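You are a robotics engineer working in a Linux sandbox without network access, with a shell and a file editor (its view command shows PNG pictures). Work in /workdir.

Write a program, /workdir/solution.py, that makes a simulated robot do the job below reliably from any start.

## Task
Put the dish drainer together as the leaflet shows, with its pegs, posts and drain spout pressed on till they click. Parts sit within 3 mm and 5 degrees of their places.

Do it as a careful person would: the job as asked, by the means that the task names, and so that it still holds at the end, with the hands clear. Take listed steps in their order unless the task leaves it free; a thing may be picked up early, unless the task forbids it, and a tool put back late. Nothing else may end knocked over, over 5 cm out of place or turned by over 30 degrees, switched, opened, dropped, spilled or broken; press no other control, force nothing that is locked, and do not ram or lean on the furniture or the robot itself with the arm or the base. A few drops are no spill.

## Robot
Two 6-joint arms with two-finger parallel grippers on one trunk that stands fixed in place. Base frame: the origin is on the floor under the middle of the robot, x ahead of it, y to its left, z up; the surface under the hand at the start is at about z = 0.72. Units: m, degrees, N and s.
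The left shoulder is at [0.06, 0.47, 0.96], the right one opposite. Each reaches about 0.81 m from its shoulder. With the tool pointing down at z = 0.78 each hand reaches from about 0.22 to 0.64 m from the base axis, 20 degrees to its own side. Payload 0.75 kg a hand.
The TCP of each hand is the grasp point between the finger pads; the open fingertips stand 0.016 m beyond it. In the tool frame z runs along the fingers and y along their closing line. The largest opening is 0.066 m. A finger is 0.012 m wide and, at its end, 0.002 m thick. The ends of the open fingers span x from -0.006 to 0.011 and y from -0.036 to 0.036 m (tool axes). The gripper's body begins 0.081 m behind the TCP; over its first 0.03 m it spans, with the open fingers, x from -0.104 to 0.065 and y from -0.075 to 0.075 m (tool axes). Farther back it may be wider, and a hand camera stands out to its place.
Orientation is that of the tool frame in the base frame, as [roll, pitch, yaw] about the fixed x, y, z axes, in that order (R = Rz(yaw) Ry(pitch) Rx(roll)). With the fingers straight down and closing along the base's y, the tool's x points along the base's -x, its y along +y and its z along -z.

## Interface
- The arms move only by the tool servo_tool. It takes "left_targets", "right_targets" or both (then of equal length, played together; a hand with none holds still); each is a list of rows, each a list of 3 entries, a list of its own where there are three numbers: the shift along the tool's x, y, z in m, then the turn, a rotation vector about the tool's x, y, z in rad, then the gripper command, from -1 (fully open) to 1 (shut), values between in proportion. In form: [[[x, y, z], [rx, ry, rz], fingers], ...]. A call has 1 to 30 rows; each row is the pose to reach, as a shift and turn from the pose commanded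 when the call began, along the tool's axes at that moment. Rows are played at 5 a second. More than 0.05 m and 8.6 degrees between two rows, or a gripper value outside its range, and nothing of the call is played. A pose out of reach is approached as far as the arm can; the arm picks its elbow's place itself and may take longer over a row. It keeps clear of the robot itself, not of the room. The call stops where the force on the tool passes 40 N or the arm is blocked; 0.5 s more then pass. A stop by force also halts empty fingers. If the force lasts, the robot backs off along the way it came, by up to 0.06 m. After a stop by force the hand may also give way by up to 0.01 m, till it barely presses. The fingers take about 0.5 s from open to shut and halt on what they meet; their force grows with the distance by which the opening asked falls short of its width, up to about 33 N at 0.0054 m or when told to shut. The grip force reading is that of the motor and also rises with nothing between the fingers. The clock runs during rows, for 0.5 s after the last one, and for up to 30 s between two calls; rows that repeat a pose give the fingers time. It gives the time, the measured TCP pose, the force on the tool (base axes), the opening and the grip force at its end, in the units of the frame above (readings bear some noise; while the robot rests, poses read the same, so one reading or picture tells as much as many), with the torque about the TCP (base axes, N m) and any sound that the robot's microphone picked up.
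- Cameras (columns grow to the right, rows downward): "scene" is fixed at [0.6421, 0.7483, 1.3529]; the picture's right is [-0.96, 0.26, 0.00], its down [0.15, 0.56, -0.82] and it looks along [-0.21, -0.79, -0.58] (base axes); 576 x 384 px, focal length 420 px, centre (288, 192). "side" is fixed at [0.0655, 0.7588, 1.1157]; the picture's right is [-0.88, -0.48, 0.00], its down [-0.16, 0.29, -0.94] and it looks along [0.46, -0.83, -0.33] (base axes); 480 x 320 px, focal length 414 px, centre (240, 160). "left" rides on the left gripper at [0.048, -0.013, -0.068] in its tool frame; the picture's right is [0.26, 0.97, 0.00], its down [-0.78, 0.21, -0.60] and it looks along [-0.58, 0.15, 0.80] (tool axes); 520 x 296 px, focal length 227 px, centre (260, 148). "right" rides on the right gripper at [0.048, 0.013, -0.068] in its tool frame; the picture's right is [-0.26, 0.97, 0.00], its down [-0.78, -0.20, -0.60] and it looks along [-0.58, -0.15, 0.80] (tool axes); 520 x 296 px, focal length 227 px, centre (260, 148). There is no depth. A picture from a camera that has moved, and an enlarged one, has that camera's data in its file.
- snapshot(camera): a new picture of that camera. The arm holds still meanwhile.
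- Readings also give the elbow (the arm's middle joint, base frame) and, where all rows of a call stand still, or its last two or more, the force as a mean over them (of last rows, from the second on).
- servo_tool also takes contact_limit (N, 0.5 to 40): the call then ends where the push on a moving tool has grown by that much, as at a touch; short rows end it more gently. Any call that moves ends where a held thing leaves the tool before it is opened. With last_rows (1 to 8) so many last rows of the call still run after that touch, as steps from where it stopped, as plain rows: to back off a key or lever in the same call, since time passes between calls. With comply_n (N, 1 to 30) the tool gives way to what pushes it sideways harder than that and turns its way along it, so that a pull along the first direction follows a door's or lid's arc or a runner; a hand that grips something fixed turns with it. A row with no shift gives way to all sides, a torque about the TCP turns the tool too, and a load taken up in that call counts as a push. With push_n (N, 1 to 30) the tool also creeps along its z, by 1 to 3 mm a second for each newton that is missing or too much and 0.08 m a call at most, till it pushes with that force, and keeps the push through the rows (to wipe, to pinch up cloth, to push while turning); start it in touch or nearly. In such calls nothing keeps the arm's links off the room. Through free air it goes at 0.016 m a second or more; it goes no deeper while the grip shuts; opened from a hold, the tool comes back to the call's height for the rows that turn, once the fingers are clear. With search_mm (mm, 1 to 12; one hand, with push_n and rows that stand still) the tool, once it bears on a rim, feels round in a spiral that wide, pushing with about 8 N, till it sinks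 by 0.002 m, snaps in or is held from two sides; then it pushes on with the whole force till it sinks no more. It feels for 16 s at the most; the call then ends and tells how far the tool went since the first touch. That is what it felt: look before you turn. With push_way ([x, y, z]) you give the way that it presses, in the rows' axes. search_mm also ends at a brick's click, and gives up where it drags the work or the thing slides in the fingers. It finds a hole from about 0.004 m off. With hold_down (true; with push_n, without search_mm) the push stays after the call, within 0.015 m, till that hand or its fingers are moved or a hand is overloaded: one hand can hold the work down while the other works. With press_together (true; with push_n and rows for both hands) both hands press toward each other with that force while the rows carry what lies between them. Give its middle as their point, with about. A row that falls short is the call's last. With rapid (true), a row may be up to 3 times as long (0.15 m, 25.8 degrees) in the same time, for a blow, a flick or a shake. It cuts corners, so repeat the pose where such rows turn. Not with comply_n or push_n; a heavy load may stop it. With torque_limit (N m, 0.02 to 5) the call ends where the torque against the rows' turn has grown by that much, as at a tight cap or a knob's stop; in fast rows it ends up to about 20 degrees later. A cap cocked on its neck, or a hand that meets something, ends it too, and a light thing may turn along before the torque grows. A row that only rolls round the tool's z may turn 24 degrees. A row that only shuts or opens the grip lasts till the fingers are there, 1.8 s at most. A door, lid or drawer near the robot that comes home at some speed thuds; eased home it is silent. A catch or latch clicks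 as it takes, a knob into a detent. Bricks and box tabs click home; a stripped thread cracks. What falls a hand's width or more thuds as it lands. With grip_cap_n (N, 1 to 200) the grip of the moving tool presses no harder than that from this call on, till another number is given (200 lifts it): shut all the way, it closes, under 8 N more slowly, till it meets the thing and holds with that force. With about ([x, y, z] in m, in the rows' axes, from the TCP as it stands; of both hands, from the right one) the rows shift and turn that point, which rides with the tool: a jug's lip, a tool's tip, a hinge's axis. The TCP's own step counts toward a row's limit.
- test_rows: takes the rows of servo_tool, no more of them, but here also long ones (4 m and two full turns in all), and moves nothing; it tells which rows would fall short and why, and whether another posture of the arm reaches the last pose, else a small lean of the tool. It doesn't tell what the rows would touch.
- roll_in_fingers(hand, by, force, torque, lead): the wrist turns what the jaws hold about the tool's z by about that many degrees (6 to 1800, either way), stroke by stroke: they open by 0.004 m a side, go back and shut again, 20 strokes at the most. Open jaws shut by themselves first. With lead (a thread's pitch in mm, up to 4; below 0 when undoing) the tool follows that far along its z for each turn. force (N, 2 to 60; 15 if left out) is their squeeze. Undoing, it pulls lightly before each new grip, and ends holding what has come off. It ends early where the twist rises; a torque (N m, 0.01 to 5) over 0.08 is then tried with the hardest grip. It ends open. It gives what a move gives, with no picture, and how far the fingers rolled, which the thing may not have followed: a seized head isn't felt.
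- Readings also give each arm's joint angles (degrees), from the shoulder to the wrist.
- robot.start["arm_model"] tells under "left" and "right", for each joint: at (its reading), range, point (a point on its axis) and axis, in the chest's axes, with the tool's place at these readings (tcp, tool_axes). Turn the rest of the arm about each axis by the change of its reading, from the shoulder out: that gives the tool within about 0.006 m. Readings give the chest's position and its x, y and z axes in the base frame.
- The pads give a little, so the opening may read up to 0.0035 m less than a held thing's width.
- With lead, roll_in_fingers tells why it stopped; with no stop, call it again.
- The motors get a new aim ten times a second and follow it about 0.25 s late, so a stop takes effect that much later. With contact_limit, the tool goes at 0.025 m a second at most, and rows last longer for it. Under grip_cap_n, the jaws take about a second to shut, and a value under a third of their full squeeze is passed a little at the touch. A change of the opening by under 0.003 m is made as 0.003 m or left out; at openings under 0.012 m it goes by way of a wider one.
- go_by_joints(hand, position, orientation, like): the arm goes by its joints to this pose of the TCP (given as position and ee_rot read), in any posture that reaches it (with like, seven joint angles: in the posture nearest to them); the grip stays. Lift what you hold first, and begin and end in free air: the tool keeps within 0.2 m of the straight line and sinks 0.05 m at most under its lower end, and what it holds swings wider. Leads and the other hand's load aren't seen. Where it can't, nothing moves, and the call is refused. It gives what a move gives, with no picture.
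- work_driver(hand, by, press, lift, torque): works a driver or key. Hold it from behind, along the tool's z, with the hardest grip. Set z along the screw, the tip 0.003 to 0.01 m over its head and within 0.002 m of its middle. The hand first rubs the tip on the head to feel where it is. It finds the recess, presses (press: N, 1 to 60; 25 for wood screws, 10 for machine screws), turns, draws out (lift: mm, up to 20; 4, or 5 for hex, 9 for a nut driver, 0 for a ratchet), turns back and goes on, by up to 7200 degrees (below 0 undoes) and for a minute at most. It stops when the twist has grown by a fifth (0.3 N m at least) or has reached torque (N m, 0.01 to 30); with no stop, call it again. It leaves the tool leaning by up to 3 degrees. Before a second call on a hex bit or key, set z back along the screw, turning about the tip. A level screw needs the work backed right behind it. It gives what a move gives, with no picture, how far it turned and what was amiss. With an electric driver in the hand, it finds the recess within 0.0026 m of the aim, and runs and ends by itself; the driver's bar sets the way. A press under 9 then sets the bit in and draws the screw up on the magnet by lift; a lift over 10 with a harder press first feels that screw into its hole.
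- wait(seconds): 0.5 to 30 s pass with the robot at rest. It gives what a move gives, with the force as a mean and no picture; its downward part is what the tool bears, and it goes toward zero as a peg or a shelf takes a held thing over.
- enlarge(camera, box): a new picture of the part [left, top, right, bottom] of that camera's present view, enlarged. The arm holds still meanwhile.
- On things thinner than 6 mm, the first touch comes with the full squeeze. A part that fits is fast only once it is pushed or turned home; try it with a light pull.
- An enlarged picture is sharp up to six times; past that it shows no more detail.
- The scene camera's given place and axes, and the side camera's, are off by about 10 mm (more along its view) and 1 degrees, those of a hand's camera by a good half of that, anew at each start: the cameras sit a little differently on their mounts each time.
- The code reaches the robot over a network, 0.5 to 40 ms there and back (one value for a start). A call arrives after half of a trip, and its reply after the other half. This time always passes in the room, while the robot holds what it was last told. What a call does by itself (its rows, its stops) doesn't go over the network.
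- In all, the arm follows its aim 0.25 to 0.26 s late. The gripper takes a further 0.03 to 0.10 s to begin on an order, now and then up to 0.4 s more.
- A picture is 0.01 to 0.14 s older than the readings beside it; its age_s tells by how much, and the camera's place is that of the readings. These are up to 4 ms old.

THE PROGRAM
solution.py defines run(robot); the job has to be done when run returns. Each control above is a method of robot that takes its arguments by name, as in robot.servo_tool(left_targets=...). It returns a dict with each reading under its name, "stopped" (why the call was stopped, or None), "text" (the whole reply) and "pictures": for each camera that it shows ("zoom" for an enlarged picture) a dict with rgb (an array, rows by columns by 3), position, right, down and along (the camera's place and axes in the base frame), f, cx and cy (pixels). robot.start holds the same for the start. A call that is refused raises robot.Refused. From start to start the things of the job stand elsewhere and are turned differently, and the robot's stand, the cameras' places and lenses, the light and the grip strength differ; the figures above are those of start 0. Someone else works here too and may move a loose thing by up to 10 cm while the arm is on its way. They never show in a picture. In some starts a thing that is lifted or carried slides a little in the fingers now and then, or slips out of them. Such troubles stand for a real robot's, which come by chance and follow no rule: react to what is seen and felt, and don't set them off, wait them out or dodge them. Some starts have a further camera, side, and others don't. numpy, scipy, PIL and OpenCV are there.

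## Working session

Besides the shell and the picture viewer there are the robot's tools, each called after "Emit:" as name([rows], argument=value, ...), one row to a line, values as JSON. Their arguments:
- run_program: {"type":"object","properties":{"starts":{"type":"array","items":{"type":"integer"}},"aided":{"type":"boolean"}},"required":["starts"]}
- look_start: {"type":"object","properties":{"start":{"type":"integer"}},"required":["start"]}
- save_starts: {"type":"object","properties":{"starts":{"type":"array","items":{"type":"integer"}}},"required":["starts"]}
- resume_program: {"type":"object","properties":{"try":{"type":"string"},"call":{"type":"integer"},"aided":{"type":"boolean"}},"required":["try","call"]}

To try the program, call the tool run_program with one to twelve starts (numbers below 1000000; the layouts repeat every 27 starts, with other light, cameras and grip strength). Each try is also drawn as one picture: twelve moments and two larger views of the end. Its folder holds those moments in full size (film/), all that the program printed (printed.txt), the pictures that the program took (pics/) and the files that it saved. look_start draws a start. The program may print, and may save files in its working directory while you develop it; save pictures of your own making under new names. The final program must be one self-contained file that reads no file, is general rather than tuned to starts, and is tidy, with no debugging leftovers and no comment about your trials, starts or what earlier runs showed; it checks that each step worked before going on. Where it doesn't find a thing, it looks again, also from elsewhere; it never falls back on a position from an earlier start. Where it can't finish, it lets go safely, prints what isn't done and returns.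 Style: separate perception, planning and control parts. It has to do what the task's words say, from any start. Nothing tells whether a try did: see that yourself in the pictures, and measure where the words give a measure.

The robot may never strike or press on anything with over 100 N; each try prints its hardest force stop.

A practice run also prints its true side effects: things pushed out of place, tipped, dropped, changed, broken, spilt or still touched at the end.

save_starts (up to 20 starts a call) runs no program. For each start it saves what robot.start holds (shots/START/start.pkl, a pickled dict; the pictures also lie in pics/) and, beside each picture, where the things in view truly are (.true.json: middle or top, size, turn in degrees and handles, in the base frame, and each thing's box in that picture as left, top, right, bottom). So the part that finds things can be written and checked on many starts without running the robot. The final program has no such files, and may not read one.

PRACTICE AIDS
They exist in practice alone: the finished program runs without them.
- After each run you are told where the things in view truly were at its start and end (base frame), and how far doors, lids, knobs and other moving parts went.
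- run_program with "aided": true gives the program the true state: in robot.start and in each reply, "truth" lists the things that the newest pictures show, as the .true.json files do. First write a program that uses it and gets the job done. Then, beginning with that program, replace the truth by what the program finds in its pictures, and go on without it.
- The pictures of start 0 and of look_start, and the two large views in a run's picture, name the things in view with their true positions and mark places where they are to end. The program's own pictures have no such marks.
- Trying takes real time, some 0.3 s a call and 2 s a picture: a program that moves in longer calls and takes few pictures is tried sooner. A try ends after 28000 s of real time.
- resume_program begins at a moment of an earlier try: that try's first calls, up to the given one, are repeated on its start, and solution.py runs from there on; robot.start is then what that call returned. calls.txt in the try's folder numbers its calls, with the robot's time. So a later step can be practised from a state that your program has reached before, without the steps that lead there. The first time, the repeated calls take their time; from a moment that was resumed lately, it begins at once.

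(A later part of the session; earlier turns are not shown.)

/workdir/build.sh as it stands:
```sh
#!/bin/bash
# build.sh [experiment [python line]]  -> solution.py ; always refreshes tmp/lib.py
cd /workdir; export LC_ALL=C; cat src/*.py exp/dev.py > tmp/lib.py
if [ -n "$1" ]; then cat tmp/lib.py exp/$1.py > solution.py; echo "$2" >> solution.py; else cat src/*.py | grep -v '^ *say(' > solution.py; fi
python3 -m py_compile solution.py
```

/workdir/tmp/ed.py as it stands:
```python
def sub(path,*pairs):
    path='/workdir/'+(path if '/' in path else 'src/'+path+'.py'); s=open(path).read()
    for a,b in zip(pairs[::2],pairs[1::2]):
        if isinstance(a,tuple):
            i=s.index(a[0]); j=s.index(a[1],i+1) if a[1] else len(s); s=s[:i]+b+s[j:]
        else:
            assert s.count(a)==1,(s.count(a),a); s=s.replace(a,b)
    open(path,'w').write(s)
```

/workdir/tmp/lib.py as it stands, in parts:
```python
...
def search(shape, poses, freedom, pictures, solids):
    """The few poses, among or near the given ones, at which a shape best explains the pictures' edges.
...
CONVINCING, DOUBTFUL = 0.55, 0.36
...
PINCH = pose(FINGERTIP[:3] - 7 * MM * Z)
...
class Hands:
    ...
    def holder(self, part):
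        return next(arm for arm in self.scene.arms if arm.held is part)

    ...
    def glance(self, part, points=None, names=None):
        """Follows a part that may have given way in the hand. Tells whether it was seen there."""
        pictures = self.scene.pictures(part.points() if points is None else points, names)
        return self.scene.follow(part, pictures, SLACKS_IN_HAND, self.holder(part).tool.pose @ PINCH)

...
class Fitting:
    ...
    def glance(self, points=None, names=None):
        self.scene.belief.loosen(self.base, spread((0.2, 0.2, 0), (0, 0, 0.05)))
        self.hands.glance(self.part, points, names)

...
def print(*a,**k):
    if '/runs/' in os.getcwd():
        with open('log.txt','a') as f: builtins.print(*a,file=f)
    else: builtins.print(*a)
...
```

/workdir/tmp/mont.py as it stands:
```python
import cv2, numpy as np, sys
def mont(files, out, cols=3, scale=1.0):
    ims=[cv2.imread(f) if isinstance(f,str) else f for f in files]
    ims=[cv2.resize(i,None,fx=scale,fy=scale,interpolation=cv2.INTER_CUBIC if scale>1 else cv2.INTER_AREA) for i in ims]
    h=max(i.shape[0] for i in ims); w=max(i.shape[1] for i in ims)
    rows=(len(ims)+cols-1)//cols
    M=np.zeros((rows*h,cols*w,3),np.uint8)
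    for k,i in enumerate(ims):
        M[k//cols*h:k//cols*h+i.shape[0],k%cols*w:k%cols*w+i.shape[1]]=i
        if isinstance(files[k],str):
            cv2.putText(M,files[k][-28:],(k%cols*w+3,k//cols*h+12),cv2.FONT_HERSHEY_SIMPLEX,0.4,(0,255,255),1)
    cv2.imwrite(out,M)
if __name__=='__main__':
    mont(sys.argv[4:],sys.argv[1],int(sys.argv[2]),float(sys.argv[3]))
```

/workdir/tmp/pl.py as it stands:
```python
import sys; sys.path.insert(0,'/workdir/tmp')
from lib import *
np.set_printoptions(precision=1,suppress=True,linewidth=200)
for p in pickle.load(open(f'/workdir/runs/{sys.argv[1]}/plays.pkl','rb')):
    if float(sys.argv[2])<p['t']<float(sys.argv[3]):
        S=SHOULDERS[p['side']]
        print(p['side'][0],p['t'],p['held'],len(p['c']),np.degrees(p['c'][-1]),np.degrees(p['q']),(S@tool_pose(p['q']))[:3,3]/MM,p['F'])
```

View /workdir/tmp/m.jpg

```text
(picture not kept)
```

```bash
cd /workdir && grep "856s.*=====" runs/046_start273/log.txt; python3 tmp/mont.py tmp/m.jpg 2 0.7 runs/046_start273/look{129,131,132,134,141,145}.jpg; python3 tmp/pl.py 046_start273 800 846 | cut -c1-170; grep -n " aim " runs/046_start273/log.txt | awk '/L13[1-5]/' | cut -c1-130
```

```text
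[856s L141] ===== divider 5 l tilt 59 roll 6 q [-44, 54, 50, -63, 43, 82] at [0, 3, 94] >> l tilt 69 roll 3 q [-38, 39, 76, -88, 47, 107] | r tilt 53 roll 0 q [31, 31, 90, 65, 48, 76] at [0, -15, 44] -> r tilt 2 roll 1 q [35, 25, 112, 2, 42, -61]
l 801.4 None 5 [  5.3  21.1 133.8 -71.1  57.1 148.7] [  5.7  21.5 133.9 -70.7  57.1 148.4] [359.8 341.1 823. ] [0.3 1.6 2.1]
l 802.1 None 1 [  5.2  19.8 133.9 -71.   57.  148. ] [  5.5  21.  133.9 -70.8  56.8 148.4] [361.1 340.5 824.9] [ 3.7  1.5 -4.6]
l 802.8 None 1 [  5.4  20.9 133.8 -70.9  57.2 147.9] [  5.5  21.  133.9 -70.7  56.9 147.9] [360.4 340.4 824.6] [ 0.  -0.3  1.9]
l 804.0 None 3 [  5.5  20.3 133.8 -71.   57.  148.1] [  5.5  21.1 133.9 -70.6  57.  147.8] [360.1 340.4 824.6] [-1.1  0.1  0.9]
l 805.1 divider 1 [  5.6  18.8 133.9 -70.3  57.5 146.7] [  5.5  20.  133.9 -69.8  57.2 146.6] [360.4 340.7 829.5] [ 3.6  1.1 -4.7]
l 805.8 divider 1 [  5.6  17.8 134.  -69.8  58.  145.7] [  5.5  18.9 133.9 -69.2  57.6 145.6] [360.2 340.7 834.9] [ 5.3 -0.5 -6. ]
l 806.5 divider 1 [  5.5  16.9 133.9 -69.3  58.4 144.6] [  5.5  18.2 134.  -68.9  58.1 144.8] [359.6 340.  839.4] [ 2.4  0.2 -5.9]
l 807.3 divider 1 [  5.5  15.9 133.6 -68.7  58.8 143.5] [  5.6  17.1 134.  -68.2  58.6 143.2] [358.9 340.  844.9] [-1.3 -0.4 -4.6]
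l 808.4 divider 3 [  5.6  13.  133.6 -67.   60.2 140.1] [  5.6  14.1 134.  -66.5  59.7 140. ] [358.6 340.1 860.3] [ 1.5  0.  -5.5]
r 815.3 None 27 [  21.8   20.5   91.8   30.5   52.4 -142.1] [  22.2   22.2   92.    30.2   52.6 -141.9] [ 490.1 -208.7  917.5] [ 7.3  3.7 -1. ]
l 828.7 divider 51 [-44.4  58.9  33.5 -45.5  54.6  58. ] [-44.2  59.2  34.4 -45.2  54.9  58. ] [477.5 -97.8 921.8] [-10.1  11.1   1.3]
l 832.8 divider 2 [-44.4  59.2  35.1 -46.3  52.9  59.7] [-44.2  59.6  34.4 -46.2  53.9  59.1] [ 478.5 -100.3  919.5] [-9.2 10.   5.3]
l 834.5 divider 1 [-43.9  57.6  37.7 -48.2  50.8  62.6] [-44.2  58.6  37.2 -48.5  51.3  62.1] [ 480.4 -101.   919.3] [ 3.7 -2.8  4.9]
l 835.2 divider 1 [-44.3  58.6  38.1 -48.   50.6  62.7] [-44.2  58.5  37.6 -48.6  50.6  62.3] [ 481.6 -101.3  918.6] [ 6.8 -6.1  9.9]
l 835.9 divider 1 [-44.1  58.8  38.2 -47.8  50.9  62.7] [-44.2  58.4  37.8 -48.6  50.4  62.4] [ 481.5 -101.2  918.6] [-4.2  4.   9.5]
l 836.6 divider 1 [-44.1  59.   38.2 -47.7  51.1  62.6] [-44.2  58.4  38.  -48.6  50.4  62.5] [ 481.2 -101.1  918.5] [-3.3  3.4 10.7]
l 837.4 divider 1 [-44.   59.3  37.7 -47.5  51.3  62.5] [-44.2  58.5  37.6 -48.4  50.9  62.3] [ 480.9 -100.8  918.8] [-7.9  6.7 10.8]
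l 838.1 divider 1 [-44.1  59.6  38.5 -47.7  50.8  63.2] [-44.2  58.5  37.7 -48.8  50.6  62.9] [ 480.8 -101.4  918.6] [ 2.9 -2.9 14.2]
l 840.0 divider 1 [-44.   55.7  44.3 -52.7  46.4  70.1] [-44.3  55.9  43.9 -53.1  46.4  69.4] [ 479.3 -100.4  918.5] [ 6.2 -6.2  8.3]
l 841.6 divider 1 [-43.5  55.1  46.8 -56.7  44.8  74.9] [-44.   55.3  46.5 -57.7  44.9  74.8] [479.3 -99.9 918. ] [ 6.6 -6.5  7.3]
l 842.3 divider 1 [-43.6  56.4  46.7 -56.5  44.6  74.5] [-44.   55.3  46.5 -57.6  44.7  74.6] [479.8 -99.9 918. ] [-4.2  3.9 13.7]
l 843.1 divider 1 [-43.5  56.7  46.7 -56.4  44.6  74.7] [-44.   55.3  46.6 -57.9  44.4  74.8] [ 480.6 -100.   917.9] [ 1.8 -0.6 14.5]
l 843.8 divider 1 [-43.6  56.9  46.6 -56.3  44.8  74.6] [-43.9  55.3  46.6 -57.9  44.4  74.8] [ 480.7 -100.   917.9] [-4.   3.7 13.5]
l 844.5 divider 1 [-43.6  57.1  46.6 -56.1  44.9  74.6] [-44.   55.8  45.5 -57.2  44.9  74. ] [ 481.  -101.1  917.7] [-8.2  5.8 15.3]
l 845.2 divider 1 [-43.5  57.6  46.8 -56.5  44.5  75.2] [-43.9  56.   45.4 -57.7  44.9  74.6] [ 481.6 -101.4  917.5] [-4.2  4.2 18. ]
237:[834s L133] aim G 30.1 w 10.9 F [ 4. -3.  5.] off [ 0.73 -3.14 80.02] [-0.88 -0.08  0.1 ] sup 0.39 
238:[835s L133] aim G 30.3 w 10.9 F [ 7. -6. 10.] off [ 2.32 -3.76 79.4 ] [-1.06 -0.34  0.47] sup 0.39 
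239:[836s L133] aim G 29.8 w 10.9 F [-4.  4. 10.] off [ 2.27 -3.67 79.41] [-1.07 -0.39  0.47] sup 0.39 
240:[837s L133] aim G 30.1 w 10.9 F [-3.  3. 11.] off [ 1.97 -3.47 79.3 ] [-1.02 -0.39  0.44] sup 0.39 
241:[837s L133] aim G 29.4 w 10.9 F [-8.  7. 11.] off [ 1.69 -2.89 79.56] [-0.84 -0.36  0.24] sup 0.39 
245:[842s L135] aim G 29.8 w 10.9 F [ 7. -6.  7.] off [-1.33 -2.19 77.85] [-0.54 -0.16 -0.34] sup 0.46 
246:[842s L135] aim G 29.9 w 10.9 F [-4.  4. 14.] off [-0.85 -2.2  77.87] [-0.54 -0.13 -0.12] sup 0.46 
247:[843s L135] aim G 29.7 w 10.9 F [ 2. -1. 14.] off [ 0.02 -2.67 77.81] [-0.73 -0.18  0.06] sup 0.46 
248:[844s L135] aim G 30.5 w 10.9 F [-4.  4. 14.] off [ 0.12 -2.66 77.81] [-0.74 -0.19  0.08] sup 0.46 
249:[844s L135] aim G 29.3 w 10.9 F [-8.  6. 15.] off [ 0.4  -3.37 77.57] [-0.53 -0.13 -0.09] sup 0.46 
```

View /workdir/tmp/m.jpg

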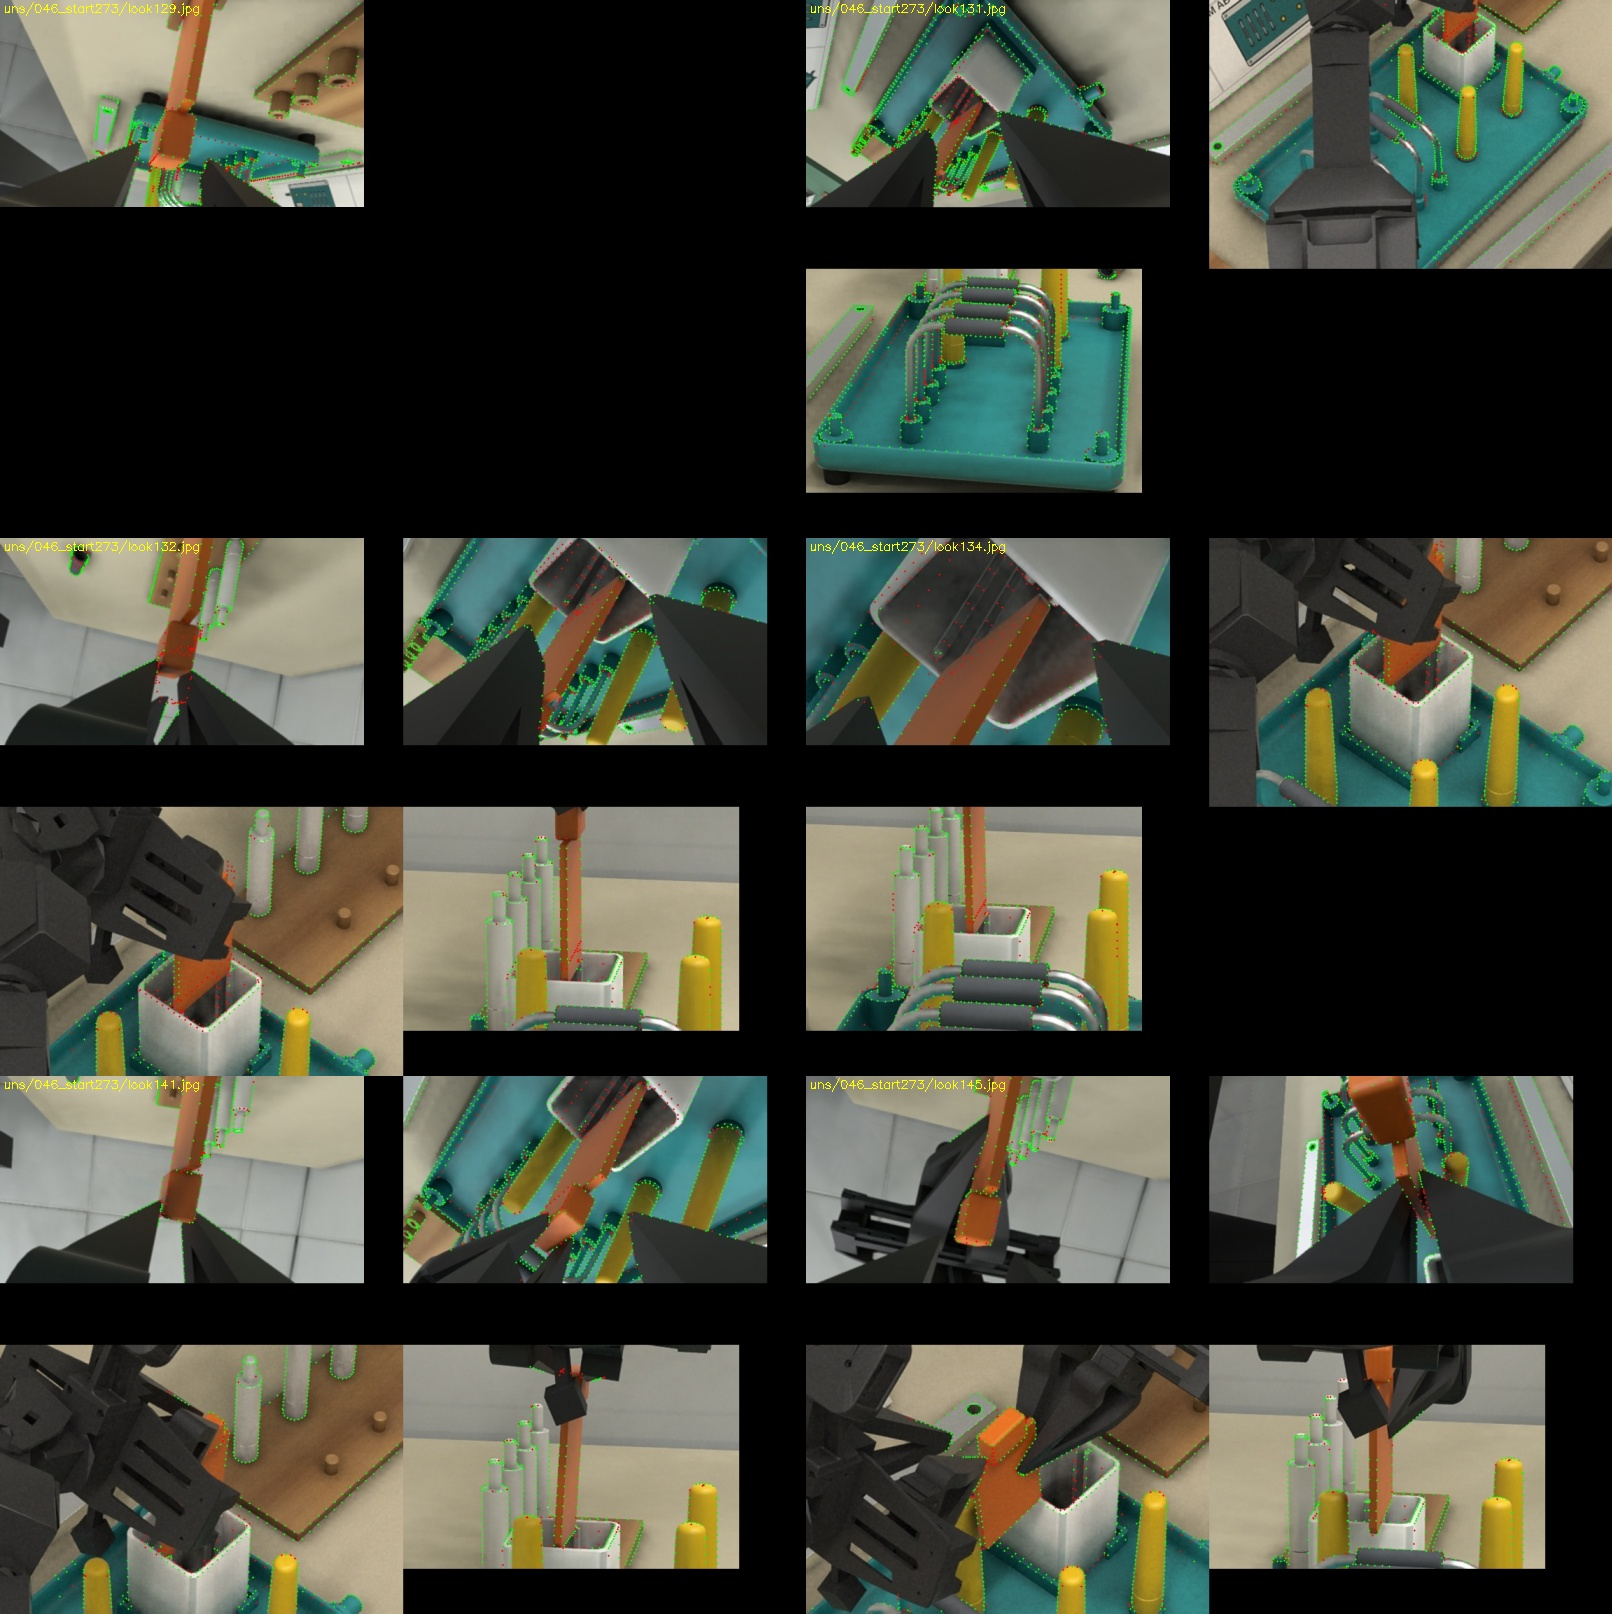

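```bash
cd /workdir && sed -n '140,260p' src/g_scene.py; grep -h "follow .*True" runs/04[0-6]_*/log.txt | python3 -c "
import sys,re,collections
C=collections.Counter()
for l in sys.stdin:
    m=re.search(r'follow (\D+) \[(.*)\]',l); v=max(eval('['+m[2]+']'))
    if v<0.5: C[m[1],round(v*20)/20]+=1
print(sorted(C.items()))"
```

```text
        return self.obstacles(*spared) + [part for arm in self.arms for part in arm.body]

    def shoot(self, name, points):
        """A picture that is enlarged to the points, or None if that camera sees too few of them."""
        camera, shot = self.cameras[name], self.shots[name]
        size = np.array(shot["rgb"].shape[1::-1])
        local = apply(inv(camera.pose), points)
        pixels = local[:, :2] / np.maximum(local[:, 2:], MM) * shot["f"] + (shot["cx"], shot["cy"])
        eye = camera.pose[:3, 3]
        short = (1 - solids_of(self.scenery()).cast(eye, points - eye)[0]) * np.linalg.norm(local, axis=1)
        seen = np.all((pixels > 0) & (pixels < size), 1) & (short < 25 * MM)
        if seen.mean() < 0.2:
            return None
        low, high = pixels[seen].min(0), pixels[seen].max(0)
        margin = 16 * MM * shot["f"] / local[seen, 2].mean()
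        box = np.round(size * np.clip(((high - low + margin) / size).max(), 1 / 6, 1))
        corner = np.clip(np.round((low + high - box) / 2), 0, size - box)
        reply = self.call("enlarge", camera=name, box=[int(v) for v in np.r_[corner, corner + box]])
        return reply["pictures"]["zoom"]

    def pictures(self, points, names=None):
        """Pictures of some points, taken anew if a hand has moved on since it was read."""
        for _ in range(3):
            shots = {name: shot for name in names or self.cameras if (shot := self.shoot(name, points))}
            biases = {arm: shots[arm.side]["position"] - arm.camera_reading for arm in self.arms if arm.side in shots}
            if all(norm(bias - arm.reading_bias) < 1.3 * MM for arm, bias in biases.items()):
                break
            self.move("wait", seconds=0.5)
        else:
            for arm, bias in biases.items():
                arm.reading_bias = bias
        return [Picture(shot, name, self.cameras[name]) for name, shot in shots.items()]

    def close_ups(self, thing, names=None):
        """Pictures of a thing and, if it is long, of its ends."""
        pictures = self.pictures(np.vstack([member.points() for member in self.family(thing)]), names)
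        along = (thing.shape.points - thing.shape.middle)[:, thing.shape.length_axis]
        for sign in SIGNS if along.max() > 0.15 else ():
            pictures += self.pictures(thing.points()[sign * along > 0.1], names)
        return pictures

    def fit(self, pictures, trust=1.0):
        fingers = [finger for arm in self.arms for finger in arm.fingers]
        return fit(self.belief, pictures, self.things + fingers, self.scenery(), trust)

    def fit_alone(self, thing, pictures, trust=1.0):
        family = self.family(thing)
        return fit(self.belief, pictures, family, self.scenery(*family) + family, trust)

    def try_out(self, thing, supposition, pictures):
        """How well the pictures would show the thing, if the belief were changed by a supposition."""
        with self.belief.on_trial():
            supposition()
            matches = self.fit_alone(thing, pictures)
            merit = support(matches, self.family(thing))
        return min(merit, end_support(matches, thing)) if merit and thing.kind == "rail" else merit

    def examine(self, thing, pictures):
        """Fits a thing to some pictures and then to their cameras' close-ups. Tells how well those bear it out."""
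        if (support(self.fit_alone(thing, pictures, 0.001), self.family(thing)) or 1) < DOUBTFUL:
            return 0
        close_ups = self.close_ups(thing, [picture.name for picture in pictures])
        self.fit_alone(thing, close_ups, 0.01)
        matches = self.fit_alone(thing, close_ups, 0.2)
        due = 0.68 if len(pictures) > 1 and thing.parent is self.table else 0.35
        return (support(matches, self.family(thing)) or 0) * min(coverage(matches, thing) / due, 1)

    def follow(self, thing, pictures, slacks, pivot):
        """Follows a thing that may have moved by one of these amounts. Tells whether it still seems to be there."""
        loosen = functools.partial(self.belief.loosen, thing, about=pivot)
        merits = [self.try_out(thing, functools.partial(loosen, slack), pictures) for slack in slacks]
        if merits[0] is None:
            loosen(slacks[0])
        elif (best := max(merit or 0 for merit in merits)) > DOUBTFUL:
            loosen(next(slack for slack, merit in zip(slacks, merits) if (merit or 0) > best - 0.025))
        else:
            return False
        self.fit(pictures)
        return True

    def find(self, thing, guesses, freedom, pictures, anew=True):
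        """Searches for a thing around the guessed poses, and believes what its close-ups bear out best."""
        family, whole = self.family(thing), Shape(BLANK)
        for member in family:
            whole.include(member.shape, inv(thing.pose) @ member.pose)
        shape, solids = whole.done(), solids_of(self.scenery(*family))
        finds = [(T, freedom) for T in search(shape, guesses, freedom, pictures, solids)] if pictures else []
        if finds and freedom is FREE and thing.parent is self.table and thing.kind in SIDES_UP:  # It may well lie flat there.
            spot = np.r_[apply(finds[0][0], shape.middle)[:2], self.table.pose[2, 3]]
            finds += [(T, LEVEL) for T in search(shape, strewn(rests_of(thing), spot, 10 * MM), LEVEL, pictures, solids)[:1]]
        if thing.kind == "cup":  # Only the ribs inside tell its sides apart.
            finds += [(T @ flat_pose(0, 0, 0, math.pi / 2), freedom) for T, freedom in finds]
        outcomes = [(CONVINCING, None)]
        for T, freedom in finds:
            with self.belief.on_trial():
                if anew:
                    self.attach(thing, thing.parent, T, spread(30, 10) * freedom)
                self.belief.observe(thing, pictures[0].camera, T, spread(4, 2))
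                outcomes.append((self.examine(thing, pictures), self.belief.saved()))
        best = max(outcomes, key=lambda outcome: outcome[0])[1]
        if best:
            self.belief.restore(best)
            self.missing = [other for other in self.missing if other is not thing]
        return bool(best)

    def align(self, name, thing):
        """Searches one camera's picture for a known thing, which tells how that camera truly stands."""
        doubt = self.belief.doubt(thing, self.cameras[name])
        guesses = thing.pose @ scattered(np.tile(pose(), (GUESSES // 2, 1, 1)), np.zeros(3), 1.3 * doubt)
        return norm(doubt[:3]) < 1.5 * MM or self.find(thing, guesses, FREE, self.pictures(swarm(thing, guesses), [name]), anew=False)

    def lose(self, thing):
        self.attach(thing, self.table, thing.pose, spread(1, 1))
        for member in self.family(thing)[1:]:
            self.belief.loosen(member, spread(0.5, 3))
        if thing not in self.missing:
            self.missing.append(thing)
[(('divider', 0.4), 3), (('divider', 0.45), 1), (('spout', 0.45), 1)]
```

```bash
cd /workdir && sed -n '1,215p' src/k_plan.py
```

```text
# =============================================================================
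# Planning, 2: grasps, handovers, places to watch from, and routes.
# =============================================================================

Hold = collections.namedtuple("Hold", "arm grasp width")
Plan = collections.namedtuple("Plan", "cost first meeting second seat")
NO_PLAN = Plan(math.inf, None, None, None, None)

LOWEST, HIGHEST = np.array([-150, -90, 19, -160, 10, -168]) * DEG, np.array([150, 68.5, 165, 160, 120, 168]) * DEG
EASY_LOW, EASY_HIGH = np.array([-120, -50, 50, -90, 30, -140]) * DEG, np.array([120, 61, 140, 90, 100, 140]) * DEG
PRESSING = np.array([0, 4, 0, 0, 0, 0]) * DEG
BENCH_LENGTH, BENCH_BEHIND = 1.44, 0.47
LIFT = 35 * MM
HOVER = 20 * MM
BEARABLE = 8  # Beyond this cost it may pay to pass a part to the other hand.


def strain(angles):
    """How awkward postures are: endless near a joint's end, a straight elbow or a straight wrist."""
    share = np.maximum((EASY_LOW - angles) / (EASY_LOW - LOWEST), (angles - EASY_HIGH) / (HIGHEST - EASY_HIGH))
    return np.where(share <= 1, (1, 1.5, 8, 1, 2, 1) * share.clip(0) ** 2, np.inf).sum(-1)


def tightness(gap, least, ample):
    return math.inf if gap < least * MM else 2 * max((ample * MM - gap) / ((ample - least) * MM), 0) ** 2


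def cheapest(guesses, extra, patience=40):
    """The index at which guess + extra(index) is least, and that sum. Extras are dear, and never negative."""
    best, least = None, math.inf
    for flat in np.argsort(guesses, axis=None)[:20000]:
        index = np.unravel_index(flat, guesses.shape)
        patience -= best is not None
        if guesses[index] >= least or patience < 0:
            break
        cost = guesses[index] + extra(*index)
        if cost < least:
            best, least = index, cost
    return best, least


def feasible(guesses, best, most=150):
    """The most promising grasps among those that there is room for."""
    order = np.argsort(guesses)[:np.isfinite(guesses).sum()]
    return np.fromiter(itertools.islice((k for k in order if best(k)[1] < math.inf), most), int)


@functools.lru_cache(maxsize=None)
def finger_solids(opening):
    return solids_of([Thing("finger", pose(Y * opening / 2)), Thing("thumb", pose(-Y * opening / 2))])


def opening_for(width):
    return min(width + (13 if width > 6 * MM else 10) * MM, WIDEST)


def backed(tools, widths, share=1.0):
    """Tool poses drawn back from their grasps, till the fingers are well clear of things that wide."""
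    poses = tools.copy()
    poses[..., :3, 3] -= share * np.maximum(35 * MM, widths)[..., None] * tools[..., :3, 2]
    return poses


class Planner:
    def __init__(self, scene):
        self.scene = scene

    def gap(self, solids, obstacles, limit):
        """How far solids keep from the obstacles, from the table and from its far edges, where walls may be."""
        tray, top = self.scene.first("tray"), self.scene.table.pose[2, 3]
        x, y, length = (0.4, 0, 1.24) if tray in self.scene.missing else (*tray.middle[:2], BENCH_LENGTH)
        low, high = solids.wire.min(0), solids.wire.max(0)
        return min(low[2] - top, x + BENCH_BEHIND - high[0], length / 2 - max(high[1] - y, y - low[1]), solids.gap(obstacles, limit))

    def crowding(self, arm, tool, width, obstacles, part, reserve):
        """How tight it is for the open hand at a grasp and on its way there."""
        fingers, palm = finger_solids(opening_for(width)), SHAPES[arm.side + " palm"].solids
        cost = sum(tightness((solids.wire @ tool[2, :3]).min() + tool[2, 3] - self.scene.table.pose[2, 3], least, ample)
                   for solids, least, ample in ((finger_solids(width), 0, 2), (palm, 7, 22)))
        # The robot keeps the hand off its own platform by where it reads it to be.
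        read, platform = SHOULDERS[arm.side] @ tool_pose(arm.angles_for(tool) + reserve), self.scene.platform.shape.solids
        for solids, place, others, least, ample in (
                (palm, tool, platform, 0, 6), (palm, read, platform, -2, 4), (palm, tool, obstacles, 5, 22),
                (fingers, tool, obstacles, 1, 6), (palm, tool, part, 6, 12), (fingers, tool, part, 1.5, 3),
                (fingers, backed(tool, width, 0.5), obstacles, 1.5, 6), (palm, backed(tool, width), obstacles, 7, 15)):
            if cost < math.inf:
                cost += tightness(solids.moved(place).gap(others, ample * MM), least, ample)
        return cost

    def options(self, arm, part, at, way, holds, widths, reserve=0.0):
        """For each grasp, what it costs to have the part at a pose and to move it out along a way: a guess,
        and a function that gives the best turn of the part and what the things around add to the guess."""
        turns = KINDS[part.kind].turns
        tools = at @ turns[:, None] @ holds
        tilt = np.arccos(-tools[..., 2, 2].clip(-1, 1))
        costs = strain(arm.angles_for(tools) + reserve) + np.where(tilt < 82 * DEG, (tilt / (50 * DEG)) ** 2, np.inf)
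        costs += 0.3 * strain(arm.angles_for(pose(way) @ tools)) + 0.1 * strain(arm.angles_for(backed(tools, widths)))
        obstacles = solids_of(self.scene.obstacles(part, self.scene.platform)).near(at[:3, 3], 0.45)
        own, guesses = part.shape.solids.moved(at), costs.min(0)

        @functools.lru_cache(maxsize=None)
        def best(k):
            index, cost = cheapest(costs[:, k], lambda i: self.crowding(arm, tools[i, k], widths[k], obstacles, own, reserve))
            return turns[index or 0], cost - guesses[k]
        return guesses, best

    def plan(self, part, home, way, placers, at=None, bearable=BEARABLE):
        """How to get a part home, coming in against a way: with one hand, or else from one hand to the other.
        With 'at', as if the part lay there."""
        kind, arms = KINDS[part.kind], self.scene.arms
        holds, widths, costs = kind.grasps, kind.widths, kind.costs
        holder = next((arm for arm in arms if arm.held is part), None)
        if holder and at is None:
            holds, widths, costs = np.r_[holds, [inv(part.local)]], np.r_[widths, holder.width], np.r_[costs, 0]
            takes = {holder: (np.r_[np.full(len(kind.costs), np.inf), 0], lambda k: (pose(), 0.0))}
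        else:
            takes = {arm: self.options(arm, part, part.pose if at is None else at, Z * LIFT, holds, widths) for arm in arms}
        reserve = PRESSING * kind.clicks * home[2, 2]
        puts = {arm: self.options(arm, part, home, way, holds, widths, reserve) for arm in placers}

        def single(arm):
            (take, taking), (put, putting) = takes[arm], puts[arm]
            index, cost = cheapest(take + put + costs, lambda k: taking(k)[1] + putting(k)[1], 100)
            if index is None:
                return NO_PLAN
            turn = taking(*index)[0]
            return Plan(cost, Hold(arm, turn @ holds[index], widths[index]), None, None, home @ putting(*index)[0] @ inv(turn))

        def double(giver):
            taker = self.scene.other(giver)
            (take, taking), (put, putting) = takes[giver], puts[taker]
            firsts, seconds = (feasible(guesses + costs, best) for guesses, best in (takes[giver], puts[taker]))
            one, two = holds[firsts], kind.turns[:, None] @ holds[seconds]
            tips, wrists = (np.linalg.norm((one @ point)[:, None, None] - two @ point, axis=-1) for point in (FINGERTIP, WRIST))
            guesses = 4 + (1.5 - tips / 0.03).clip(0) + (3 - wrists / 0.13).clip(0)
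            guesses += (take + costs)[firsts, None, None] + (put + costs)[seconds]
            guesses[(wrists < 0.25) | (tips < 18 * MM)] = np.inf

            def meeting(a, t, b):
                return self.meeting(Hold(giver, one[a], widths[firsts[a]]), Hold(taker, two[t, b], widths[seconds[b]]))

            def extra(a, t, b):
                cost = taking(firsts[a])[1] + putting(seconds[b])[1]
                return cost + meeting(a, t, b)[1] if cost < math.inf else cost

            index, cost = cheapest(guesses, extra, 200)
            if index is None:
                return NO_PLAN
            a, t, b = index
            turn = taking(firsts[a])[0]
            return Plan(cost, Hold(giver, turn @ one[a], widths[firsts[a]]), meeting(*index)[0] @ inv(turn),
                        Hold(taker, turn @ two[t, b], widths[seconds[b]]),
                        home @ putting(seconds[b])[0] @ inv(turn @ kind.turns[t]))

        plans = [NO_PLAN] + [single(arm) for arm in takes if arm in puts]
        if min(plan.cost for plan in plans) >= bearable:
            plans += [double(arm) for arm in takes if self.scene.other(arm) in puts]
        return min(plans, key=lambda plan: plan.cost)

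    def free_spots(self, part, rests):
        """Poses in which the part could lie on the table with room around it, in groups, the best first."""
        others = [thing for thing in self.scene.things if thing is not part]
        obstacles, middles = solids_of(others), np.array([thing.middle for thing in others])
        feet = obstacles.wire[:, :2]
        low, high = np.maximum(middles.min(0)[:2], (0.29, -1)), feet.max(0) - 0.03
        spots = np.mgrid[low[0]:high[0]:0.02, feet[:, 1].min() + 0.03:high[1]:0.02].reshape(2, -1).T
        reach = cdist(spots, [shoulder[:2, 3] for shoulder in SHOULDERS.values()]).min(1)
        merits = cdist(spots, feet).min(1).clip(0, 0.09) - 0.3 * (reach - 0.45).clip(0) - 0.1 * cdist(spots, [part.middle[:2]])[:, 0]
        for _ in range(6):
            spot = spots[merits.argmax()]
            merits[cdist(spots, [spot])[:, 0] < 0.1] = -np.inf
            for rest in rests:
                poses = [flat_pose(*spot, self.scene.table.pose[2, 3], yaw * DEG) @ rest for yaw in range(0, 360, 30)]
                yield [T for T in poses if part.shape.solids.moved(T).gap(obstacles, 0.02) > 0.015]

    def stopover(self, part, *onward):
        """How to lay the part on the table; if a home, a way and placers follow, so that it can go on there.
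        As a last resort it is set down as it hangs from the hand, and may tip over."""
        holds = [Hold(arm, inv(part.local), arm.width) for arm in self.scene.arms if arm.held is part]
        if not (hold := holds[0] if holds else self.any_hold(part)):
            return NO_PLAN
        hanging = [shifted(rests_of(part, [-hold.grasp[:3, 2]])[0], Z * height) for height in (0, 10 * MM)]
        for poses in itertools.chain(self.free_spots(part, rests_of(part)[:2]), self.free_spots(part, hanging)):
            plans = [self.plan(part, T, Z * LIFT, self.scene.arms) for T in poses]
            index, _ = cheapest(np.array([plan.cost for plan in plans]),
                                lambda k: self.plan(part, *onward, at=poses[k]).cost if onward else 0)
            if index:
                return plans[index[0]]
        return NO_PLAN

    def hindrance(self, part, at, way, arms):
        """What it costs at the least to hold the part at a pose."""
        kind = KINDS[part.kind]
        choices = (self.options(arm, part, at, way, kind.grasps, kind.widths) for arm in arms)
        return min((cheapest(guesses + kind.costs, lambda k: best(k)[1])[1] for guesses, best in choices), default=math.inf)

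    def tray_shift(self, part, home, way, placers):
        """A hold on the tray's end, and a short way to slide that end which makes room at the part and its home."""
        scene, tray = self.scene, self.scene.first("tray")
        hold, family, choices = self.any_hold(tray), scene.family(tray), [(math.inf, None)]
        for bearing in range(0, 360, 45) if hold else ():
            step = rot(Z * bearing * DEG) @ X * 28 * MM
            move = tray.pose @ flat_pose(step[0] / 2, step[1], 0, -step[0] / TRAY_LENGTH) @ inv(tray.pose)
            with scene.belief.on_trial():
                scene.attach(tray, scene.table, move @ tray.pose, SLACK)
                if solids_of(family).gap(solids_of(scene.obstacles(*family)), 10 * MM) > 5 * MM:
                    roundabout = 20 + self.hindrance(part, part.pose, Z * LIFT, scene.arms)
                    roundabout += self.hindrance(part, move @ home, way, placers)
                    cost = min(self.plan(part, move @ home, way, placers).cost, roundabout)
                    choices.append((cost, (hold, tray.pose[:3, :3] @ step)))
        return min(choices, key=lambda choice: choice[0])[1]

    def hold(self, arm, thing):
```

```bash
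cd /workdir/tmp && cat > e4.py <<'E'
from ed import sub
sub('g_scene',
'CONVINCING, DOUBTFUL = 0.55, 0.36','CONVINCING, LIKELY, DOUBTFUL = 0.55, 0.5, 0.36',
'def follow(self, thing, pictures, slacks, pivot):','def follow(self, thing, pictures, slacks, pivot, due=DOUBTFUL):',
'for merit in merits)) > DOUBTFUL:','for merit in merits)) > due:')
sub('n_skill',
'''    def glance(self, part, points=None, names=None):''','''    def glance(self, part, points=None, names=None, due=DOUBTFUL):''',
'''self.holder(part).tool.pose @ PINCH)

''','''self.holder(part).tool.pose @ PINCH, due)

''',
'''        if self.glance(part, points, names):
            return
''','''        if self.glance(part, points, names, LIKELY):
            return
''',
'''        if not found and not self.glance(part, names=[self.holder(part).side]):''',
'''        if not (found or self.glance(part, points, names) or self.glance(part, names=[self.holder(part).side])):''')
E
python3 e4.py; cd ..; ./build.sh main "MAXT=10"; python3 -c "
print([(s,s%27) for s in (1000,1032,1061,1089,1117,1147,1177,1206,1236,1267,1295,1310)])"
```

```text
[(1000, 1), (1032, 6), (1061, 8), (1089, 9), (1117, 10), (1147, 13), (1177, 16), (1206, 18), (1236, 21), (1267, 25), (1295, 26), (1310, 14)]
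```

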